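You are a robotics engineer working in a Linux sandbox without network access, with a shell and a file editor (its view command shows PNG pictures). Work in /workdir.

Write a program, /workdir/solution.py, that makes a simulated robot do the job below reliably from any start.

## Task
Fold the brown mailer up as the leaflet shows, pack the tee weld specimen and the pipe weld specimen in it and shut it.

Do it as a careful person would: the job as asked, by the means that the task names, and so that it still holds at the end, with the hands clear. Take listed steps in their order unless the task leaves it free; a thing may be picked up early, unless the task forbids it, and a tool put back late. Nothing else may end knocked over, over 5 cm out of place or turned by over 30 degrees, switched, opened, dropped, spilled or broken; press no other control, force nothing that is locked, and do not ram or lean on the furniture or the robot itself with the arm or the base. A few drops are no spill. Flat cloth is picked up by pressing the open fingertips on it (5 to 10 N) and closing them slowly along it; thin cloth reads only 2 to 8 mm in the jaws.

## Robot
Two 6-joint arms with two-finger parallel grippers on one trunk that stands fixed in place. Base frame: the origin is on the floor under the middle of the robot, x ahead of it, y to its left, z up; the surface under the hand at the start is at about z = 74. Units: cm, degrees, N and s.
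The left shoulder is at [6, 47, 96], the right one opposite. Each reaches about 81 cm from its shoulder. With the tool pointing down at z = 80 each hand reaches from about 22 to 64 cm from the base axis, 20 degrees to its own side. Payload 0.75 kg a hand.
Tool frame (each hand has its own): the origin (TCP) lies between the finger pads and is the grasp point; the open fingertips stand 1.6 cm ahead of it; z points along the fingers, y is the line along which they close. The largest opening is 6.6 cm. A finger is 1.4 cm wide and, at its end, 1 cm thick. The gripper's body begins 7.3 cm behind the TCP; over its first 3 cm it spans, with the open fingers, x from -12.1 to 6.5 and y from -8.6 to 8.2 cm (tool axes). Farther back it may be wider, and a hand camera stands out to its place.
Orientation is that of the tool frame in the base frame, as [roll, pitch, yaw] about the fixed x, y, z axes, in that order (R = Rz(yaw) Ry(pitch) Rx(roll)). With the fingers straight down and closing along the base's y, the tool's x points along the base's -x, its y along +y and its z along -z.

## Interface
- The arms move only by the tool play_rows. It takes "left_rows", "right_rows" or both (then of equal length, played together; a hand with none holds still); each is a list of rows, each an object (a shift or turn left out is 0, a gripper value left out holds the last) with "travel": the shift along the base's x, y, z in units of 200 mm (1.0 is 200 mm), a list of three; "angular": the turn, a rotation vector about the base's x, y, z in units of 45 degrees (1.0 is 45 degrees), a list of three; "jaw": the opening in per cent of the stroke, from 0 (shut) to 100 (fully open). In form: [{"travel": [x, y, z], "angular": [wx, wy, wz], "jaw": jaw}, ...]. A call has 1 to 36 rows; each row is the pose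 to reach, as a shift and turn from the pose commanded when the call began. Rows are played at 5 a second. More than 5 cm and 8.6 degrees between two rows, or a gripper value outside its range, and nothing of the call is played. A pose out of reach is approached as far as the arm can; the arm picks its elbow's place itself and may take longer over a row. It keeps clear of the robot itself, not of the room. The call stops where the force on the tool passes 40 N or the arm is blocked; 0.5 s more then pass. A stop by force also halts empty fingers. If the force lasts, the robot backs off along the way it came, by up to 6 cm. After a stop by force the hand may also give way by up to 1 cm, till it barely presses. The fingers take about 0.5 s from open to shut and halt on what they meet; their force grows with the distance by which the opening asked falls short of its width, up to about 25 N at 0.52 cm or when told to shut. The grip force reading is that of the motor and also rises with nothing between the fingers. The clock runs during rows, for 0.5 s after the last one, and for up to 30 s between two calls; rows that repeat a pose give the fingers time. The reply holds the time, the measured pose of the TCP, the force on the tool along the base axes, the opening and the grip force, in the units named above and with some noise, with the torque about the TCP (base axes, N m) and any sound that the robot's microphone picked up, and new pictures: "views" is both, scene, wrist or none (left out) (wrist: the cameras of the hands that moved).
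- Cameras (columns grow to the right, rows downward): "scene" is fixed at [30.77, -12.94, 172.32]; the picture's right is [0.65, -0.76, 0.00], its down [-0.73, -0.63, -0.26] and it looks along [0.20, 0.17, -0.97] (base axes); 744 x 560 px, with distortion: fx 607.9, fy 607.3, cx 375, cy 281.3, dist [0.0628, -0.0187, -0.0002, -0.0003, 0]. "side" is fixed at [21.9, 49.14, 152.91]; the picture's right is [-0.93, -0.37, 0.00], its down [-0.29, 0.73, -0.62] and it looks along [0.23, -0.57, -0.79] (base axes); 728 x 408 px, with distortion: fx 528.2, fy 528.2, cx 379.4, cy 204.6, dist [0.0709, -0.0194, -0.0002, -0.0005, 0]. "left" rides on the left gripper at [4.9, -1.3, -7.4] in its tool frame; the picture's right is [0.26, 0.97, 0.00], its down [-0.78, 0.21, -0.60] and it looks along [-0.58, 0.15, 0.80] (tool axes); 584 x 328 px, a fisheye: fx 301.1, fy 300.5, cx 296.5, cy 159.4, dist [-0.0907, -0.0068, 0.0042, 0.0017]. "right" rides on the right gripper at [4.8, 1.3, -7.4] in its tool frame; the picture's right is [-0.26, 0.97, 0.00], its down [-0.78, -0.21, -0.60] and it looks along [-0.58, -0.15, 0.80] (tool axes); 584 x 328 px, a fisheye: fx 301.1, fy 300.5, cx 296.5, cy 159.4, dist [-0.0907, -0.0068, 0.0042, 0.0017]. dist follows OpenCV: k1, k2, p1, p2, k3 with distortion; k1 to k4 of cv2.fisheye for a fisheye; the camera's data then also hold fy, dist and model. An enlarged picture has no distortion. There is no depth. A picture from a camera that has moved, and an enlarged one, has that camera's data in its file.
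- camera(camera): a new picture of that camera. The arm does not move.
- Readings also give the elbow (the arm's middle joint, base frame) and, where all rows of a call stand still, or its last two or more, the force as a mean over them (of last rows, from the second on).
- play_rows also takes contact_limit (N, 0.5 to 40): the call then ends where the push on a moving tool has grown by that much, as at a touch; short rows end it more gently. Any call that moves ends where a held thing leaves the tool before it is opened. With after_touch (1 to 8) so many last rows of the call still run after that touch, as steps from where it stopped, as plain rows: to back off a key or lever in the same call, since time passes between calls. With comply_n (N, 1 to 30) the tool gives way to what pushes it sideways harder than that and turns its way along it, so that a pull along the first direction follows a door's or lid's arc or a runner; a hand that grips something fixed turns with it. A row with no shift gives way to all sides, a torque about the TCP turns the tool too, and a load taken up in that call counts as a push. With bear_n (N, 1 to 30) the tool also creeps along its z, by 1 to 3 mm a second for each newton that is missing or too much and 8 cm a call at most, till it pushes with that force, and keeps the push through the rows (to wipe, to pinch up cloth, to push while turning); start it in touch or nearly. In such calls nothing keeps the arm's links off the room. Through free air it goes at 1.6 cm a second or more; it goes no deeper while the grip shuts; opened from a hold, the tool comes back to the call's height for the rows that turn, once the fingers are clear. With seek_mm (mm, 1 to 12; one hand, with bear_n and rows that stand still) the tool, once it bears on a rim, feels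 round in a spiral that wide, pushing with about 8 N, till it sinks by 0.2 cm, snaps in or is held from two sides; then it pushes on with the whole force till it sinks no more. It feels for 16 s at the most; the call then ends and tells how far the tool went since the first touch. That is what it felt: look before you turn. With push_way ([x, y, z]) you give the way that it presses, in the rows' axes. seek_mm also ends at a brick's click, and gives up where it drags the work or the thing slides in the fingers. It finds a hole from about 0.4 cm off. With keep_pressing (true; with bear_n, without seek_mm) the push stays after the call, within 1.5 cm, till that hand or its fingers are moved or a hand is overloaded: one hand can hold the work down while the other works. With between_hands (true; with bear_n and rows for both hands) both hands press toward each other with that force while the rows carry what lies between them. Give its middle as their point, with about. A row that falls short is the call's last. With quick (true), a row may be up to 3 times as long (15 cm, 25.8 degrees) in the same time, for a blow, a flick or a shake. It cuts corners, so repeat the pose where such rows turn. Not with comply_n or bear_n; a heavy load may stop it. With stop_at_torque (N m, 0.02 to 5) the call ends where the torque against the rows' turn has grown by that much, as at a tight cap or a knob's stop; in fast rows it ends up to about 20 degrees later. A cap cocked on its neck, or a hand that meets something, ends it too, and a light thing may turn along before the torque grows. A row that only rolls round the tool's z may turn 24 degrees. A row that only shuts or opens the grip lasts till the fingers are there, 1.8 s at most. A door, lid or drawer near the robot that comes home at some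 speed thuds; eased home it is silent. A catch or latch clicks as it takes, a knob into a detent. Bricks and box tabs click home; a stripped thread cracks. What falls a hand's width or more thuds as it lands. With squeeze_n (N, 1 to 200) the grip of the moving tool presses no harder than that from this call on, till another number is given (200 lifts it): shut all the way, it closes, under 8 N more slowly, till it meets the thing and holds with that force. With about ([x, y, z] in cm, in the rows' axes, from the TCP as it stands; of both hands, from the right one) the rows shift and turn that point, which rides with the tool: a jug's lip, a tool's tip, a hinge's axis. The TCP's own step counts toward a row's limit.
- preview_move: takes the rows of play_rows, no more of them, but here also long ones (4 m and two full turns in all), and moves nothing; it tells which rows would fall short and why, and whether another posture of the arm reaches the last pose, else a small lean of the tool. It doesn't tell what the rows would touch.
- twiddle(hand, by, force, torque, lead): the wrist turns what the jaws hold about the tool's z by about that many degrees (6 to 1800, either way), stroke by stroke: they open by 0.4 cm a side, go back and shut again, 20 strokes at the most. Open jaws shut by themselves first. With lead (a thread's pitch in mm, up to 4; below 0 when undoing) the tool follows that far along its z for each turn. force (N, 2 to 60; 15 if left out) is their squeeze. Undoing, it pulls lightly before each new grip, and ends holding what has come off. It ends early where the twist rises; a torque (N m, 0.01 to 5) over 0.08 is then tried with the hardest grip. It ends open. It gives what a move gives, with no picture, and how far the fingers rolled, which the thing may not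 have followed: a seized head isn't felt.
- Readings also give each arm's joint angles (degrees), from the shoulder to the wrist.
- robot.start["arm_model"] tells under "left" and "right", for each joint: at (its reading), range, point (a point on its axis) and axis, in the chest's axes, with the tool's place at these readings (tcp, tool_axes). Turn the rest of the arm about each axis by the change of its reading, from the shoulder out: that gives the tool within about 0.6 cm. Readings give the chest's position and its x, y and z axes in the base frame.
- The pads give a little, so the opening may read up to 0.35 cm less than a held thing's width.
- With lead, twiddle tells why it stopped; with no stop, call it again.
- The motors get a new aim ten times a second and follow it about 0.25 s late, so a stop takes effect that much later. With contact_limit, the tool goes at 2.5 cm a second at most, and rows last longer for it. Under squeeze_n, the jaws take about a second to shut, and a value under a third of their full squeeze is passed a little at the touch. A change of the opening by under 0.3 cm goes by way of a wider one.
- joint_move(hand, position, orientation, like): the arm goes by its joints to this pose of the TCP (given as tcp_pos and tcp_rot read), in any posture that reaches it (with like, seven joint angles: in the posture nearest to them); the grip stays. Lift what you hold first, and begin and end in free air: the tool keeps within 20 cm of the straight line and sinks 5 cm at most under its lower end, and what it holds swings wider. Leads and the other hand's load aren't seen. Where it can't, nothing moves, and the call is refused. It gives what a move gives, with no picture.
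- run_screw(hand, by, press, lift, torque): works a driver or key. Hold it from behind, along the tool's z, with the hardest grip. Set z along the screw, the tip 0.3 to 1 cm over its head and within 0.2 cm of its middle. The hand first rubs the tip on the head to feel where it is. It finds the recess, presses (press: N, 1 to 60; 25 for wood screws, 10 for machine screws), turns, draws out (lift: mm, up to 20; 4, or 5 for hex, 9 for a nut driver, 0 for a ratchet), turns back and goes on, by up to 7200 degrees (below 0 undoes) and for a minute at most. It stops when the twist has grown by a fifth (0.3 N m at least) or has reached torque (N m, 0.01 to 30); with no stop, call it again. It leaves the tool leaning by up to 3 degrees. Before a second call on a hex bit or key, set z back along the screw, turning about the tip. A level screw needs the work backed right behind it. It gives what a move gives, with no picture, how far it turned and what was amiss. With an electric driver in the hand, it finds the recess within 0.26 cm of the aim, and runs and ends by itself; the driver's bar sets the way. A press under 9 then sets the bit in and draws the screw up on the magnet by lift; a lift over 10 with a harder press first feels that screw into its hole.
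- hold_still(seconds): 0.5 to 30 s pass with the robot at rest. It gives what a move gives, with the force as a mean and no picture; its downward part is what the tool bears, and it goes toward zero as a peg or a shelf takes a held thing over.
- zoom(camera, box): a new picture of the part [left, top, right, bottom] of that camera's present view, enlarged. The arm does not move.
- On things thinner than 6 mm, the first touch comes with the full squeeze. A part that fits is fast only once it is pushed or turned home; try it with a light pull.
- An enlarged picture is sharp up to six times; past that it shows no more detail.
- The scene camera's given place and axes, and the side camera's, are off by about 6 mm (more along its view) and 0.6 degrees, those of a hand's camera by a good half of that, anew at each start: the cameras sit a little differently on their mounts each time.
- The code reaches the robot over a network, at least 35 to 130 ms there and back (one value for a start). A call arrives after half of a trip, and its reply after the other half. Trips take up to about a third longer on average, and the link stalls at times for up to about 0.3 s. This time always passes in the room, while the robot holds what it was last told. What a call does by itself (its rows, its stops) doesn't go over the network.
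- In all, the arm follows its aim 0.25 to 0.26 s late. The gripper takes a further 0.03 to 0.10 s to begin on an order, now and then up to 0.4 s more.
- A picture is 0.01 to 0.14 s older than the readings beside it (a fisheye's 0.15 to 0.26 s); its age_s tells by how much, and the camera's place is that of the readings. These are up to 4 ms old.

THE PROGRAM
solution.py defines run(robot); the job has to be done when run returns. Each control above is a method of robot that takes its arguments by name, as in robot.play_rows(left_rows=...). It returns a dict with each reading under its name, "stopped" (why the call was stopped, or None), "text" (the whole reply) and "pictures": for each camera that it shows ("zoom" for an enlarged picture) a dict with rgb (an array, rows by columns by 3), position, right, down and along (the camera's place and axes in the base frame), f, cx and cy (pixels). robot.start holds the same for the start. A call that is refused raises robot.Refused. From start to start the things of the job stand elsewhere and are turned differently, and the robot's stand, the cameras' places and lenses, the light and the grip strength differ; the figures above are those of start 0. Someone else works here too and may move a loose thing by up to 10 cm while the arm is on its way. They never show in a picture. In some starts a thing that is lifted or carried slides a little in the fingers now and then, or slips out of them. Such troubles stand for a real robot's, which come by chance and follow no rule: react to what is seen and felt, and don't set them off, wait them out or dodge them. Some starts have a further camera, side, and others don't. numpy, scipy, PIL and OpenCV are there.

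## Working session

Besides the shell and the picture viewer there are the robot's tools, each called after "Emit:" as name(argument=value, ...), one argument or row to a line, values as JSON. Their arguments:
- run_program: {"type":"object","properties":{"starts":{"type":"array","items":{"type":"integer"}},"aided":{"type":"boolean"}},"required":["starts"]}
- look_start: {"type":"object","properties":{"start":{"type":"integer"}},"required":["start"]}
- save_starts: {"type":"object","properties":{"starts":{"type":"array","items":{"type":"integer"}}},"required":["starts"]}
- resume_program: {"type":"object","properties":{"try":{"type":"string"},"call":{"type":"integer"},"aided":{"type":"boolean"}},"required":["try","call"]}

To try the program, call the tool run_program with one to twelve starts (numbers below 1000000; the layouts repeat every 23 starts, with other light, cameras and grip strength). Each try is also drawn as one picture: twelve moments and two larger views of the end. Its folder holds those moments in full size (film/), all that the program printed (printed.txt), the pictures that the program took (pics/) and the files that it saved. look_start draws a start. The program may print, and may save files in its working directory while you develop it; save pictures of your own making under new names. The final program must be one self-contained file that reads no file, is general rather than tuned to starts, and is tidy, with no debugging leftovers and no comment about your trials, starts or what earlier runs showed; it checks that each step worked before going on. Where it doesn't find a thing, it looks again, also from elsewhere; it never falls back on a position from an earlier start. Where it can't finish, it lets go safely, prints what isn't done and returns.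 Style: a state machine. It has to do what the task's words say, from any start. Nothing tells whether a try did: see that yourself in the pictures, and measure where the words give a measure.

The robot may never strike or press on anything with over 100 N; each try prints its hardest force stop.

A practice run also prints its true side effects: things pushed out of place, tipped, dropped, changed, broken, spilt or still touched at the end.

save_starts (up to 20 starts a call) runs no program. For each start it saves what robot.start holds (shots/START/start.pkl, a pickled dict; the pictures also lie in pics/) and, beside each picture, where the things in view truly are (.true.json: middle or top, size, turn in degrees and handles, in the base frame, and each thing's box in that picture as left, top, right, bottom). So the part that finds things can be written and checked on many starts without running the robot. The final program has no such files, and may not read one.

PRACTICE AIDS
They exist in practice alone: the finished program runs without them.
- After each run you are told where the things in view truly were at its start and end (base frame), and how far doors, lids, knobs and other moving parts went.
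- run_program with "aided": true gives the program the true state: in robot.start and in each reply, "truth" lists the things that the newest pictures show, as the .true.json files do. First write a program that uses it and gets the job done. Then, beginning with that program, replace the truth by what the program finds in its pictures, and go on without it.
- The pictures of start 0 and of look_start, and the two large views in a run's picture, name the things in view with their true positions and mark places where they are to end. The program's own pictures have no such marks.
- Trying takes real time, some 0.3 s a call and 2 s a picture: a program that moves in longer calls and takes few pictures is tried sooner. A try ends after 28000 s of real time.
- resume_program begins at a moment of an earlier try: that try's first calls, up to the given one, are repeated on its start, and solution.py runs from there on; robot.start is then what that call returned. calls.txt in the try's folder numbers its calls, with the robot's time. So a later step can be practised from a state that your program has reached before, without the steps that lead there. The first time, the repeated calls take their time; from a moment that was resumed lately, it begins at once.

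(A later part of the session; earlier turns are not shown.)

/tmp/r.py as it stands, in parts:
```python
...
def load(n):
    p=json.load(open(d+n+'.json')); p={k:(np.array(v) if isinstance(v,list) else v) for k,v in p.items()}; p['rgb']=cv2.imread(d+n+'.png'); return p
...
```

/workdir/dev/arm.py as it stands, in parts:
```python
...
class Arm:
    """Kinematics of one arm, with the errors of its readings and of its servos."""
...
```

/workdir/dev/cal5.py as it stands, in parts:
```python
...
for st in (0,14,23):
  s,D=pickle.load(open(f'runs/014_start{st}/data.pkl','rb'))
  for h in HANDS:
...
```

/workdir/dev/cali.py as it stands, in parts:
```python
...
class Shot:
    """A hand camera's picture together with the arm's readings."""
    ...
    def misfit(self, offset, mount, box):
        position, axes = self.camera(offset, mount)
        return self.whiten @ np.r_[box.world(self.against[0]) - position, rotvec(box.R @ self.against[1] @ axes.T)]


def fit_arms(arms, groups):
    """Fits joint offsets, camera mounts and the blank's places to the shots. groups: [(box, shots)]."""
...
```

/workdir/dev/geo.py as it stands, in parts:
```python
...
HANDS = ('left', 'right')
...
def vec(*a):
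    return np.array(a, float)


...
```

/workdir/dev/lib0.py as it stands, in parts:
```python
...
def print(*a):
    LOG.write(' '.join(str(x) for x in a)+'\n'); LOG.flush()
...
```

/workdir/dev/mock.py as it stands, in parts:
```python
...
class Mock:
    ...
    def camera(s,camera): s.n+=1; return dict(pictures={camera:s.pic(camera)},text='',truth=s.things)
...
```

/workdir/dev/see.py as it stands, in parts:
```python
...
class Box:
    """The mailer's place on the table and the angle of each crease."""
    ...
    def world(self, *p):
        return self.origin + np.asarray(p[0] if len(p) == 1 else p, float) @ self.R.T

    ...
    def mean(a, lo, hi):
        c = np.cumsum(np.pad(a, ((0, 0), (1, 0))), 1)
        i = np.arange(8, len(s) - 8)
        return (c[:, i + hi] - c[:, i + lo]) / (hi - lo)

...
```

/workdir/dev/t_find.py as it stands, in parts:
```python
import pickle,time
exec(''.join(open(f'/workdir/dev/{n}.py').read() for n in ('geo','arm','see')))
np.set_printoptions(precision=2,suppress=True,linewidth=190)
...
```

Emit:
run_program(
  starts=[14,1,8,19],
  aided=true,
)

```text
start 14: the program ran to its end; ended at 112 s after 77 calls; force stops 0; side effects: none; picture: runs/016_start14/film.png
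truly, at the start (base frame, cm): brown mailer middle [36.5, -0.2, 74.1], turned -88.0 degrees; tee weld specimen middle [54.1, -17.2, 74.8], turned -37.0 degrees; brown mailer inside top [36.9, -0.1, 74.3], turned -88.0 degrees; pipe weld specimen middle [53.1, 17.1, 74.8], turned 166.0 degrees; brown mailer left outer wall middle [36.0, 12.1, 74.1], turned to -0.0 degrees (shut 90.0, open 0.0); brown mailer left wall top middle [35.9, 15.4, 74.1], turned to -0.0 degrees (shut 90.0, open 0.0); brown mailer left back ear middle [44.0, 11.4, 74.1], turned to 0.0 degrees (shut 90.0, open 0.0); brown mailer left inner wall middle [35.8, 18.6, 74.1], turned to -0.0 degrees (shut 90.0, open 0.0); brown mailer left front ear middle [28.1, 10.8, 74.1], turned to -0.0 degrees (shut 90.0, open 0.0); brown mailer left lid wing middle [52.2, 10.8, 74.1], turned to 0.0 degrees (shut 90.0, open 0.0); brown mailer back wall middle [44.6, 0.2, 74.1], turned to -0.0 degrees (shut 90.0, open 0.0); brown mailer front wall middle [28.5, -0.5, 74.1], turned to -0.0 degrees (shut 90.0, open 0.0); brown mailer right front ear middle [29.0, -11.7, 74.1], turned to -0.0 degrees (shut 90.0, open 0.0); brown mailer right wall top middle [37.1, -15.7, 74.1], turned to -0.0 degrees (shut 90.0, open 0.0); brown mailer right inner wall middle [37.3, -18.9, 74.1], turned to -0.0 degrees (shut 90.0, open 0.0); brown mailer lid middle [52.6, 0.5, 74.1], turned to -0.0 degrees (shut 90.0, open 0.0)
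truly, at the end (base frame, cm): brown mailer middle [36.5, -0.2, 74.1], turned -88.0 degrees; tee weld specimen middle [54.1, -17.2, 74.8], turned -37.0 degrees; brown mailer inside top [36.9, -0.1, 74.3], turned -88.0 degrees; pipe weld specimen middle [53.1, 17.1, 74.8], turned 166.0 degrees; brown mailer left inner wall middle [35.8, 18.6, 74.1], turned to -0.0 degrees (shut 90.0, open 0.0); brown mailer right inner wall middle [37.3, -18.9, 74.1], turned to -0.0 degrees (shut 90.0, open 0.0); brown mailer left wall top middle [35.9, 15.4, 74.1], turned to -0.0 degrees (shut 90.0, open 0.0); brown mailer right wall top middle [37.1, -15.7, 74.1], turned to -0.0 degrees (shut 90.0, open 0.0); brown mailer left outer wall middle [36.0, 12.1, 74.1], turned to -0.0 degrees (shut 90.0, open 0.0); brown mailer right front ear middle [29.0, -11.7, 74.1], turned to -0.0 degrees (shut 90.0, open 0.0); brown mailer right outer wall middle [37.0, -12.4, 74.1], turned to -0.0 degrees (shut 90.0, open 0.0); brown mailer left front ear middle [28.1, 10.8, 74.1], turned to -0.0 degrees (shut 90.0, open 0.0); brown mailer left back ear middle [44.0, 11.4, 74.1], turned to 0.0 degrees (shut 90.0, open 0.0); brown mailer right back ear middle [44.9, -11.1, 74.1], turned to 0.0 degrees (shut 90.0, open 0.0); brown mailer left lid wing middle [52.2, 10.8, 74.1], turned to 0.0 degrees (shut 90.0, open 0.0); brown mailer right lid wing middle [53.0, -9.9, 74.1], turned to 0.0 degrees (shut 90.0, open 0.0)
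truly, parts that move: brown mailer left outer wall turns from 90 (shut) to 0 (open) degrees: -0 at the start, -0 to -0 on the way, -0 at the end; brown mailer left wall top turns from 90 (shut) to 0 (open) degrees: -0 at the start, -0 to -0 on the way, -0 at the end; brown mailer left back ear turns from 90 (shut) to 0 (open) degrees: 0 at the start, 0 to 0 on the way, 0 at the end; brown mailer left inner wall turns from 90 (shut) to 0 (open) degrees: -0 at the start, -0 to -0 on the way, -0 at the end; brown mailer left front ear turns from 90 (shut) to 0 (open) degrees: -0 at the start, -0 to -0 on the way, -0 at the end; brown mailer left lid wing turns from 90 (shut) to 0 (open) degrees: 0 at the start, 0 to 0 on the way, 0 at the end; brown mailer back wall turns from 90 (shut) to 0 (open) degrees: -0 at the start, -0 to -0 on the way, -0 at the end; brown mailer front wall turns from 90 (shut) to 0 (open) degrees: -0 at the start, -0 to -0 on the way, -0 at the end

start 1: the program ran to its end; ended at 113 s after 77 calls; force stops 0; side effects: none; picture: runs/016_start1/film.png
truly, at the start (base frame, cm): brown mailer middle [26.6, -9.0, 74.1], turned -60.0 degrees; tee weld specimen middle [42.5, -25.8, 74.8], turned -11.0 degrees; brown mailer inside top [26.9, -8.8, 74.3], turned -60.0 degrees; pipe weld specimen middle [40.9, 13.0, 74.8], turned -50.0 degrees; brown mailer right inner wall middle [36.1, -25.3, 74.1], turned to -0.0 degrees (shut 90.0, open 0.0); brown mailer left back ear middle [27.8, 4.7, 74.1], turned to 0.0 degrees (shut 90.0, open 0.0); brown mailer right wall top middle [34.4, -22.5, 74.1], turned to -0.0 degrees (shut 90.0, open 0.0); brown mailer left lid wing middle [35.2, 8.0, 74.1], turned to 0.0 degrees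 (shut 90.0, open 0.0); brown mailer left outer wall middle [20.4, 1.6, 74.1], turned to -0.0 degrees (shut 90.0, open 0.0); brown mailer left wall top middle [18.7, 4.4, 74.1], turned to -0.0 degrees (shut 90.0, open 0.0); brown mailer left inner wall middle [17.1, 7.2, 74.1], turned to -0.0 degrees (shut 90.0, open 0.0); brown mailer right outer wall middle [32.8, -19.7, 74.1], turned to -0.0 degrees (shut 90.0, open 0.0); brown mailer back wall middle [33.6, -4.9, 74.1], turned to -0.0 degrees (shut 90.0, open 0.0); brown mailer right back ear middle [39.1, -14.7, 74.1], turned to 0.0 degrees (shut 90.0, open 0.0); brown mailer lid middle [40.4, -0.9, 74.1], turned to -0.0 degrees (shut 90.0, open 0.0); brown mailer right front ear middle [25.4, -22.8, 74.1], turned to -0.0 degrees (shut 90.0, open 0.0)
truly, at the end (base frame, cm): brown mailer middle [26.6, -9.0, 74.1], turned -60.0 degrees; tee weld specimen middle [42.5, -25.8, 74.8], turned -11.0 degrees; brown mailer inside top [26.9, -8.8, 74.3], turned -60.0 degrees; pipe weld specimen middle [40.9, 13.0, 74.8], turned -50.0 degrees; brown mailer right inner wall middle [36.1, -25.3, 74.1], turned to -0.0 degrees (shut 90.0, open 0.0); brown mailer right front ear middle [25.4, -22.8, 74.1], turned to -0.0 degrees (shut 90.0, open 0.0); brown mailer right wall top middle [34.4, -22.5, 74.1], turned to -0.0 degrees (shut 90.0, open 0.0); brown mailer right outer wall middle [32.8, -19.7, 74.1], turned to -0.0 degrees (shut 90.0, open 0.0); brown mailer right back ear middle [39.1, -14.7, 74.1], turned to 0.0 degrees (shut 90.0, open 0.0); brown mailer front wall middle [19.6, -13.1, 74.1], turned to 0.0 degrees (shut 90.0, open 0.0); brown mailer left lid wing middle [35.2, 8.0, 74.1], turned to 0.0 degrees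 (shut 90.0, open 0.0); brown mailer right lid wing middle [45.7, -9.9, 74.1], turned to 0.0 degrees (shut 90.0, open 0.0); brown mailer back wall middle [33.6, -4.9, 74.1], turned to -0.0 degrees (shut 90.0, open 0.0); brown mailer left back ear middle [27.8, 4.7, 74.1], turned to 0.0 degrees (shut 90.0, open 0.0); brown mailer left inner wall middle [17.1, 7.2, 74.1], turned to -0.0 degrees (shut 90.0, open 0.0); brown mailer left wall top middle [18.7, 4.4, 74.1], turned to -0.0 degrees (shut 90.0, open 0.0)
truly, parts that move: brown mailer right inner wall turns from 90 (shut) to 0 (open) degrees: -0 at the start, -0 to -0 on the way, -0 at the end; brown mailer left back ear turns from 90 (shut) to 0 (open) degrees: 0 at the start, 0 to 0 on the way, 0 at the end; brown mailer right wall top turns from 90 (shut) to 0 (open) degrees: -0 at the start, -0 to -0 on the way, -0 at the end; brown mailer left lid wing turns from 90 (shut) to 0 (open) degrees: 0 at the start, 0 to 0 on the way, 0 at the end; brown mailer left outer wall turns from 90 (shut) to 0 (open) degrees: -0 at the start, -0 to -0 on the way, -0 at the end; brown mailer left wall top turns from 90 (shut) to 0 (open) degrees: -0 at the start, -0 to -0 on the way, -0 at the end; brown mailer left inner wall turns from 90 (shut) to 0 (open) degrees: -0 at the start, -0 to -0 on the way, -0 at the end; brown mailer right outer wall turns from 90 (shut) to 0 (open) degrees: -0 at the start, -0 to -0 on the way, -0 at the end

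start 8: the program ran to its end; ended at 118 s after 77 calls; force stops 0; side effects: none; picture: runs/016_start8/film.png
truly, at the start (base frame, cm): brown mailer middle [38.0, -0.8, 74.1], turned -160.0 degrees; tee weld specimen middle [40.0, -31.9, 74.8], turned 20.0 degrees; brown mailer inside top [38.1, -1.2, 74.3], turned -160.0 degrees; pipe weld specimen middle [69.5, 18.9, 74.8], turned 9.0 degrees; short square tube offcut middle [62.2, 87.7, 106.1], turned 135.0 degrees; medium square tube offcut middle [60.1, 95.5, 107.1], turned 127.0 degrees; brown mailer right lid wing middle [33.6, -19.4, 74.1], turned to 0.0 degrees (shut 90.0, open 0.0); brown mailer lid middle [43.4, -15.9, 74.1], turned to -0.0 degrees (shut 90.0, open 0.0); brown mailer tuck flap middle [45.9, -23.1, 74.1], turned to -0.0 degrees (shut 90.0, open 0.0); brown mailer right back ear middle [30.1, -12.1, 74.1], turned to 0.0 degrees (shut 90.0, open 0.0); brown mailer back wall middle [40.7, -8.5, 74.1], turned to -0.0 degrees (shut 90.0, open 0.0); brown mailer left lid wing middle [53.1, -12.5, 74.1], turned to 0.0 degrees (shut 90.0, open 0.0); brown mailer right outer wall middle [26.4, -5.0, 74.1], turned to -0.0 degrees (shut 90.0, open 0.0); brown mailer right wall top middle [23.3, -6.1, 74.1], turned to -0.0 degrees (shut 90.0, open 0.0); brown mailer right inner wall middle [20.3, -7.1, 74.1], turned to -0.0 degrees (shut 90.0, open 0.0); brown mailer left back ear middle [51.2, -4.5, 74.1], turned to 0.0 degrees (shut 90.0, open 0.0)
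truly, at the end (base frame, cm): brown mailer middle [38.0, -0.8, 74.1], turned -160.0 degrees; tee weld specimen middle [40.0, -31.9, 74.8], turned 20.0 degrees; brown mailer inside top [38.1, -1.2, 74.3], turned -160.0 degrees; pipe weld specimen middle [69.5, 18.9, 74.8], turned 9.0 degrees; brown mailer right lid wing middle [33.6, -19.4, 74.1], turned to 0.0 degrees (shut 90.0, open 0.0); brown mailer tuck flap middle [45.9, -23.1, 74.1], turned to -0.0 degrees (shut 90.0, open 0.0); brown mailer lid middle [43.4, -15.9, 74.1], turned to -0.0 degrees (shut 90.0, open 0.0); brown mailer right back ear middle [30.1, -12.1, 74.1], turned to 0.0 degrees (shut 90.0, open 0.0); brown mailer back wall middle [40.7, -8.5, 74.1], turned to -0.0 degrees (shut 90.0, open 0.0); brown mailer front wall middle [35.3, 6.8, 74.1], turned to 0.0 degrees (shut 90.0, open 0.0); brown mailer left front ear middle [45.9, 10.4, 74.1], turned to -0.0 degrees (shut 90.0, open 0.0); brown mailer right inner wall middle [20.3, -7.1, 74.1], turned to -0.0 degrees (shut 90.0, open 0.0); brown mailer right wall top middle [23.3, -6.1, 74.1], turned to -0.0 degrees (shut 90.0, open 0.0); brown mailer right outer wall middle [26.4, -5.0, 74.1], turned to -0.0 degrees (shut 90.0, open 0.0); brown mailer left lid wing middle [53.1, -12.5, 74.1], turned to 0.0 degrees (shut 90.0, open 0.0); mailer leaflet middle [68.4, -31.1, 87.3], turned -131.0 degrees
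truly, parts that move: brown mailer right lid wing turns from 90 (shut) to 0 (open) degrees: 0 at the start, 0 to 0 on the way, 0 at the end; brown mailer lid turns from 90 (shut) to 0 (open) degrees: -0 at the start, -0 to -0 on the way, -0 at the end; brown mailer tuck flap turns from 90 (shut) to 0 (open) degrees: -0 at the start, -0 to -0 on the way, -0 at the end; brown mailer right back ear turns from 90 (shut) to 0 (open) degrees: 0 at the start, 0 to 0 on the way, 0 at the end; brown mailer back wall turns from 90 (shut) to 0 (open) degrees: -0 at the start, -0 to -0 on the way, -0 at the end; brown mailer left lid wing turns from 90 (shut) to 0 (open) degrees: 0 at the start, 0 to 0 on the way, 0 at the end; brown mailer right outer wall turns from 90 (shut) to 0 (open) degrees: -0 at the start, -0 to -0 on the way, -0 at the end; brown mailer right wall top turns from 90 (shut) to 0 (open) degrees: -0 at the start, -0 to -0 on the way, -0 at the end

start 19: the program ran to its end; ended at 112 s after 77 calls; force stops 0; side effects: none; picture: runs/016_start19/film.png
truly, at the start (base frame, cm): brown mailer middle [30.4, -4.3, 74.1], turned -79.0 degrees; tee weld specimen middle [57.7, -27.1, 74.8], turned 175.0 degrees; brown mailer inside top [30.8, -4.3, 74.3], turned -79.0 degrees; pipe weld specimen middle [58.2, 26.0, 74.8], turned 164.0 degrees; monitor power key middle [49.2, -64.4, 102.2], slid to -0.0 (shut 0.0, open 0.2); screen lift column middle [41.3, -94.7, 93.3], slid to -0.0 (shut -5.0, open 15.0); teaching monitor middle [32.7, -91.5, 121.9], turned to 0.0 degrees (shut -8.0, open 3.0)
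truly, at the end (base frame, cm): brown mailer middle [30.4, -4.3, 74.1], turned -79.0 degrees; tee weld specimen middle [57.7, -27.1, 74.8], turned 175.0 degrees; brown mailer inside top [30.8, -4.3, 74.3], turned -79.0 degrees; pipe weld specimen middle [58.2, 26.0, 74.8], turned 164.0 degrees; brown mailer right inner wall middle [34.0, -22.8, 74.1], turned to -0.0 degrees (shut 90.0, open 0.0); brown mailer right wall top middle [33.4, -19.6, 74.1], turned to -0.0 degrees (shut 90.0, open 0.0); brown mailer right front ear middle [24.8, -16.9, 74.1], turned to -0.0 degrees (shut 90.0, open 0.0); brown mailer right outer wall middle [32.8, -16.4, 74.1], turned to -0.0 degrees (shut 90.0, open 0.0); brown mailer left inner wall middle [26.8, 14.1, 74.1], turned to -0.0 degrees (shut 90.0, open 0.0); brown mailer right back ear middle [40.4, -13.9, 74.1], turned to 0.0 degrees (shut 90.0, open 0.0); monitor power key middle [49.2, -64.4, 102.2], slid to -0.0 (shut 0.0, open 0.2); brown mailer left wall top middle [27.5, 11.0, 74.1], turned to -0.0 degrees (shut 90.0, open 0.0); brown mailer left outer wall middle [28.1, 7.7, 74.1], turned to -0.0 degrees (shut 90.0, open 0.0); brown mailer left back ear middle [36.1, 8.2, 74.1], turned to 0.0 degrees (shut 90.0, open 0.0); brown mailer right lid wing middle [48.2, -11.4, 74.1], turned to 0.0 degrees (shut 90.0, open 0.0); brown mailer left lid wing middle [44.2, 8.9, 74.1], turned to 0.0 degrees (shut 90.0, open 0.0)
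truly, parts that move: monitor power key slides from 0 (shut) to 2 (open) mm: -0 at the start, -0 to -0 on the way, -0 at the end; screen lift column slides from -50 (shut) to 150 (open) mm: -0 at the start, -0 to -0 on the way, -0 at the end; teaching monitor turns from -8 (shut) to 3 (open) degrees: 0 at the start, 0 to 0 on the way, 0 at the end; brown mailer left inner wall turns from 90 (shut) to 0 (open) degrees: -0 at the start, -0 to -0 on the way, -0 at the end; brown mailer left wall top turns from 90 (shut) to 0 (open) degrees: -0 at the start, -0 to -0 on the way, -0 at the end; brown mailer left outer wall turns from 90 (shut) to 0 (open) degrees: -0 at the start, -0 to -0 on the way, -0 at the end; brown mailer left back ear turns from 90 (shut) to 0 (open) degrees: 0 at the start, 0 to 0 on the way, 0 at the end; brown mailer left lid wing turns from 90 (shut) to 0 (open) degrees: 0 at the start, 0 to 0 on the way, 0 at the end
```

```bash
cd /workdir && cat > dev/t_cal.py <<'E'
import pickle,time,glob
exec(''.join(open(f'/workdir/dev/{n}.py').read() for n in ('geo','arm','see','cali')))
np.set_printoptions(precision=2,suppress=True,linewidth=190)
ALL=[]
for d in sorted(glob.glob('runs/016*')):
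    LAG,SH,bx,start=pickle.load(open(d+'/data.pkl','rb')); arms=[Arm(h,start) for h in HANDS]
    for h in HANDS:
        L=[l for l in LAG if l[0]==h and l[1] is not None]
        E=np.array([l[2]-l[1] for l in L]); W=np.array([l[3] for l in L]); G=np.array([l[4] for l in L]); ALL.append((E,W,G))
        o=[]
        for j in range(6):
            A=np.c_[-W[:,j],G[:,j]]; c=np.linalg.lstsq(np.r_[A,[[0,0.05]]],np.r_[E[:,j],0],rcond=None)[0]; o.append('%.2f %.3f (%.2f)'%(*c,(E[:,j]-A@c).std()))
        print(d[-7:],h[0],len(L),' | '.join(o),'creep',np.abs([l[6]-l[5] for l in L]).max(0))
    shots=[]
    for h,dd in SH:
        s=Shot.__new__(Shot); s.__dict__.update(dd); s.arm=arms[HANDS.index(h)]; shots.append(s)
    box=Box(*bx); t0=time.time(); fit=fit_arms(arms,[(box,shots)]); t=[t for t in start['truth'] if t['name']=='brown mailer'][0]
    print('   box err',vec(box.x,box.y,box.yaw)-[*t['centre'][:2],t['yaw']],round(time.time()-t0,1))
    for a in arms:
        e=[];c2=[]
        for s in shots:
            if s.arm is a:
                p,R=s.camera(a.offset,a.mount); tip=p+s.R@vec(-4.9,0,9); e.append(box.world(s.against[0])+box.R@s.against[1]@R.T@(tip-p)-tip); c2.append((s.misfit(a.offset,a.mount,box)**2).sum())
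        print('   ',a.name,len(e),'off',a.offset,'mount',a.mount,'rms',np.sqrt((np.array(e)**2).mean(0)),np.round(c2).astype(int))
E
python3 dev/t_cal.py; grep -c True runs/016*/log.txt; grep -h -i "trouble" runs/016*/log.txt | cut -c1-200
```

```text
_start1 l 12 0.09 0.000 (0.11) | 0.79 0.126 (0.23) | 0.50 0.215 (0.27) | 0.05 -0.093 (0.13) | 0.24 0.310 (0.23) | 0.18 0.313 (0.16) creep [0.1 0.2 0.6 0.4 0.3 0.3]
_start1 r 12 0.14 0.000 (0.11) | 0.56 0.163 (0.26) | 0.37 0.137 (0.10) | 0.09 0.059 (0.11) | 0.17 0.617 (0.15) | 0.22 5.969 (0.21) creep [0.1 0.2 0.2 0.5 0.3 0.2]
   box err [-0.11  0.19 -0.43] 4.6
    left 12 off [ 2.16  0.9  -0.78 -5.14 -0.55  4.61] mount [-0.23 -0.19 -0.19 -0.13 -0.32 -0.04] rms [0.04 0.03 0.06] [0 0 1 0 0 0 1 1 0 1 1 0]
    right 12 off [-1.16  0.24 -0.13  2.38  1.49  2.11] mount [ 0.33  0.22 -0.19  0.16  0.18  0.02] rms [0.05 0.06 0.03] [0 0 0 1 0 1 1 0 1 0 1 0]
start14 l 12 0.13 0.000 (0.08) | 0.64 0.121 (0.23) | 0.41 0.202 (0.23) | 0.15 0.232 (0.13) | 0.26 -0.088 (0.18) | 0.25 4.899 (0.13) creep [0.1 0.2 0.3 0.2 0.5 0.2]
start14 r 12 0.09 0.000 (0.07) | 0.64 0.136 (0.26) | 0.33 0.166 (0.19) | 0.06 0.267 (0.09) | 0.23 -0.081 (0.19) | 0.17 -1.053 (0.12) creep [0.1 0.3 0.6 0.4 0.4 0.4]
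   box err [ 0.55 -0.5  -0.56] 4.4
    left 12 off [ 0.12  0.   -0.04  2.39 -3.44 -1.28] mount [ 0.82 -0.18 -0.67  0.4  -0.18  0.02] rms [0.03 0.04 0.03] [0 1 0 1 0 1 1 0 1 1 0 0]
    right 12 off [-0.74 -0.06  0.26 -0.26  0.04  0.67] mount [-0.34  0.15  0.2  -0.34  0.12 -0.01] rms [0.03 0.05 0.07] [1 2 2 1 1 2 0 1 0 1 1 0]
start19 l 12 0.03 0.000 (0.11) | 0.82 0.133 (0.30) | 0.36 0.179 (0.37) | 0.02 -0.297 (0.19) | 0.29 -0.882 (0.21) | 0.10 -6.473 (0.26) creep [0.2 0.3 0.6 0.3 0.4 0.4]
start19 r 12 0.14 0.000 (0.15) | 0.66 0.158 (0.24) | 0.37 0.153 (0.31) | 0.11 0.570 (0.19) | 0.33 0.554 (0.24) | 0.20 4.960 (0.23) creep [0.1 0.2 0.4 0.3 0.4 0.6]
   box err [-0.67  0.01 -0.33] 4.9
    left 12 off [ 1.43  0.74 -0.43 -3.29  1.77 -4.43] mount [-0.11 -0.26  0.05  0.16  0.31  0.09] rms [0.08 0.09 0.04] [0 1 1 0 6 0 0 1 0 1 0 0]
    right 12 off [ 0.32  0.27  0.11 -1.21  2.2  -0.29] mount [-0.41  0.45  0.35 -0.03 -0.39 -0.05] rms [0.02 0.04 0.06] [0 0 2 1 1 0 0 0 1 0 0 0]
_start8 l 12 0.03 0.000 (0.09) | 0.63 0.132 (0.42) | 0.40 0.176 (0.31) | 0.03 0.639 (0.10) | 0.12 0.300 (0.24) | 0.20 -0.633 (0.16) creep [0.1 0.2 0.5 0.3 0.2 0.3]
_start8 r 12 0.15 0.000 (0.14) | 0.56 0.154 (0.34) | 0.30 0.137 (0.21) | 0.13 0.450 (0.12) | 0.02 -0.025 (0.13) | 0.18 2.068 (0.21) creep [0.2 0.2 0.3 0.4 0.6 0.5]
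   box err [-0.18 -0.27 -0.77] 5.3
    left 12 off [ 0.16 -0.03 -0.06  1.19 -0.7   0.85] mount [-0.82  0.36  0.67 -0.14 -0.21 -0.02] rms [0.04 0.03 0.03] [0 1 1 0 0 0 0 1 0 0 0 0]
    right 12 off [ 0.45 -0.34  0.25 -1.36  0.56  3.01] mount [-0.36  0.07  0.55 -0.2   0.12  0.03] rms [0.06 0.05 0.07] [1 1 1 1 1 1 4 1 1 2 1 0]
runs/016_start1/log.txt:24
runs/016_start14/log.txt:24
runs/016_start19/log.txt:24
runs/016_start8/log.txt:24
```

```bash
cd /workdir && cat > dev/t_lag.py <<'E'
import pickle,glob,numpy as np
np.set_printoptions(precision=2,suppress=True,linewidth=190)
R=[]
for d in sorted(glob.glob('runs/016*')):
    LAG=pickle.load(open(d+'/data.pkl','rb'))[0]
    for h in ('left','right'):
        L=[l for l in LAG if l[0]==h]
        for a,l in zip(L,L[1:]): R.append((l[2]-l[1],l[3],l[4],l[1]-a[1],l[6]-l[5]))
E,W,G,M,C=(np.array(a) for a in zip(*R))
for j in range(6):
    ok=(np.abs(M[:,j])>3)&(np.sign(M[:,j])==W[:,j])
    A=np.c_[-W[:,j],-W[:,j]*np.abs(G[:,j]),G[:,j],np.ones(len(E))][ok]
    if j in(0,5): A=A[:,[0,3]]
    c=np.linalg.lstsq(A,E[ok,j],rcond=None)[0]; print(j,ok.sum(),c.round(3),(E[ok,j]-A@c).std().round(2),'creep along way',(C[ok,j]*W[ok,j]).mean().round(2),(C[ok,j]*W[ok,j]).std().round(2))
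for j in (1,2):
  print(np.c_[M[:22,j],W[:22,j],G[:22,j],E[:22,j],C[:22,j]].T)
E
python3 dev/t_lag.py
```

```text
0 83 [0.11 0.03] 0.13 creep along way 0.02 0.05
1 67 [0.03 0.1  0.09 0.43] 0.15 creep along way 0.07 0.07
2 81 [-1.    0.43  0.34 -0.64] 0.25 creep along way 0.12 0.11
3 71 [0.06 0.22 0.13 0.01] 0.17 creep along way 0.13 0.13
4 60 [ 0.12  0.03  0.98 -0.15] 0.22 creep along way 0.11 0.11
5 82 [0.18 0.04] 0.25 creep along way 0.08 0.13
[[-30.74 -17.    21.31  -7.48   2.31  33.77  -3.9   14.31 -40.93   3.51  16.67 -26.    -6.88  21.7   -9.    -2.88  22.64  -3.03  11.28 -22.41  -4.34  11.98]
 [ -1.    -1.     1.    -1.    -1.     1.    -1.     1.    -1.     1.     1.    -1.     1.     1.    -1.    -1.     1.    -1.     1.     1.    -1.     1.  ]
 [  6.48   4.27   6.73   6.05   6.27   8.85   8.66   9.09   6.22   6.73   8.23   4.14   2.76   5.49   4.62   4.17   6.59   6.21   7.03   4.56   4.59   5.88]
 [  1.57   1.17   0.35   1.63   1.32   0.35   2.35   0.14   1.47   0.26   0.3    1.11  -0.     0.3    1.39   1.07   0.33   1.86   0.38   0.9    1.34   0.36]
 [ -0.1    0.     0.1   -0.1    0.     0.1   -0.1    0.    -0.1    0.     0.1    0.     0.1    0.     0.    -0.1    0.1    0.     0.1    0.     0.     0.  ]]
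[[ 58.07  37.52 -41.96  10.     6.37 -65.77  12.9  -24.41  78.12 -16.82 -28.87  41.39  21.25 -38.23  10.52  14.43 -39.78  11.08 -15.38  39.31  -6.1  -16.87]
 [  1.     1.    -1.     1.     1.    -1.     1.    -1.     1.    -1.    -1.     1.     1.    -1.     1.     1.    -1.     1.    -1.     1.     1.    -1.  ]
 [  3.35   2.76   3.33   3.19   3.23   3.59   3.49   3.47   2.89   3.21   3.51   3.14   2.57   3.13   3.01   2.88   3.27   3.01   3.05   2.46   2.87   3.12]
 [  0.27   0.15   0.81   0.01   0.23   1.3   -0.     1.61   0.39   0.81   1.18   0.1    0.05   0.58  -0.04  -0.07   1.     0.12   0.7   -0.01  -0.01   0.85]
 [  0.     0.1   -0.1    0.2    0.    -0.4    0.1    0.     0.1   -0.1    0.     0.1    0.    -0.1    0.1    0.1   -0.1    0.    -0.2    0.1    0.     0.  ]]
```

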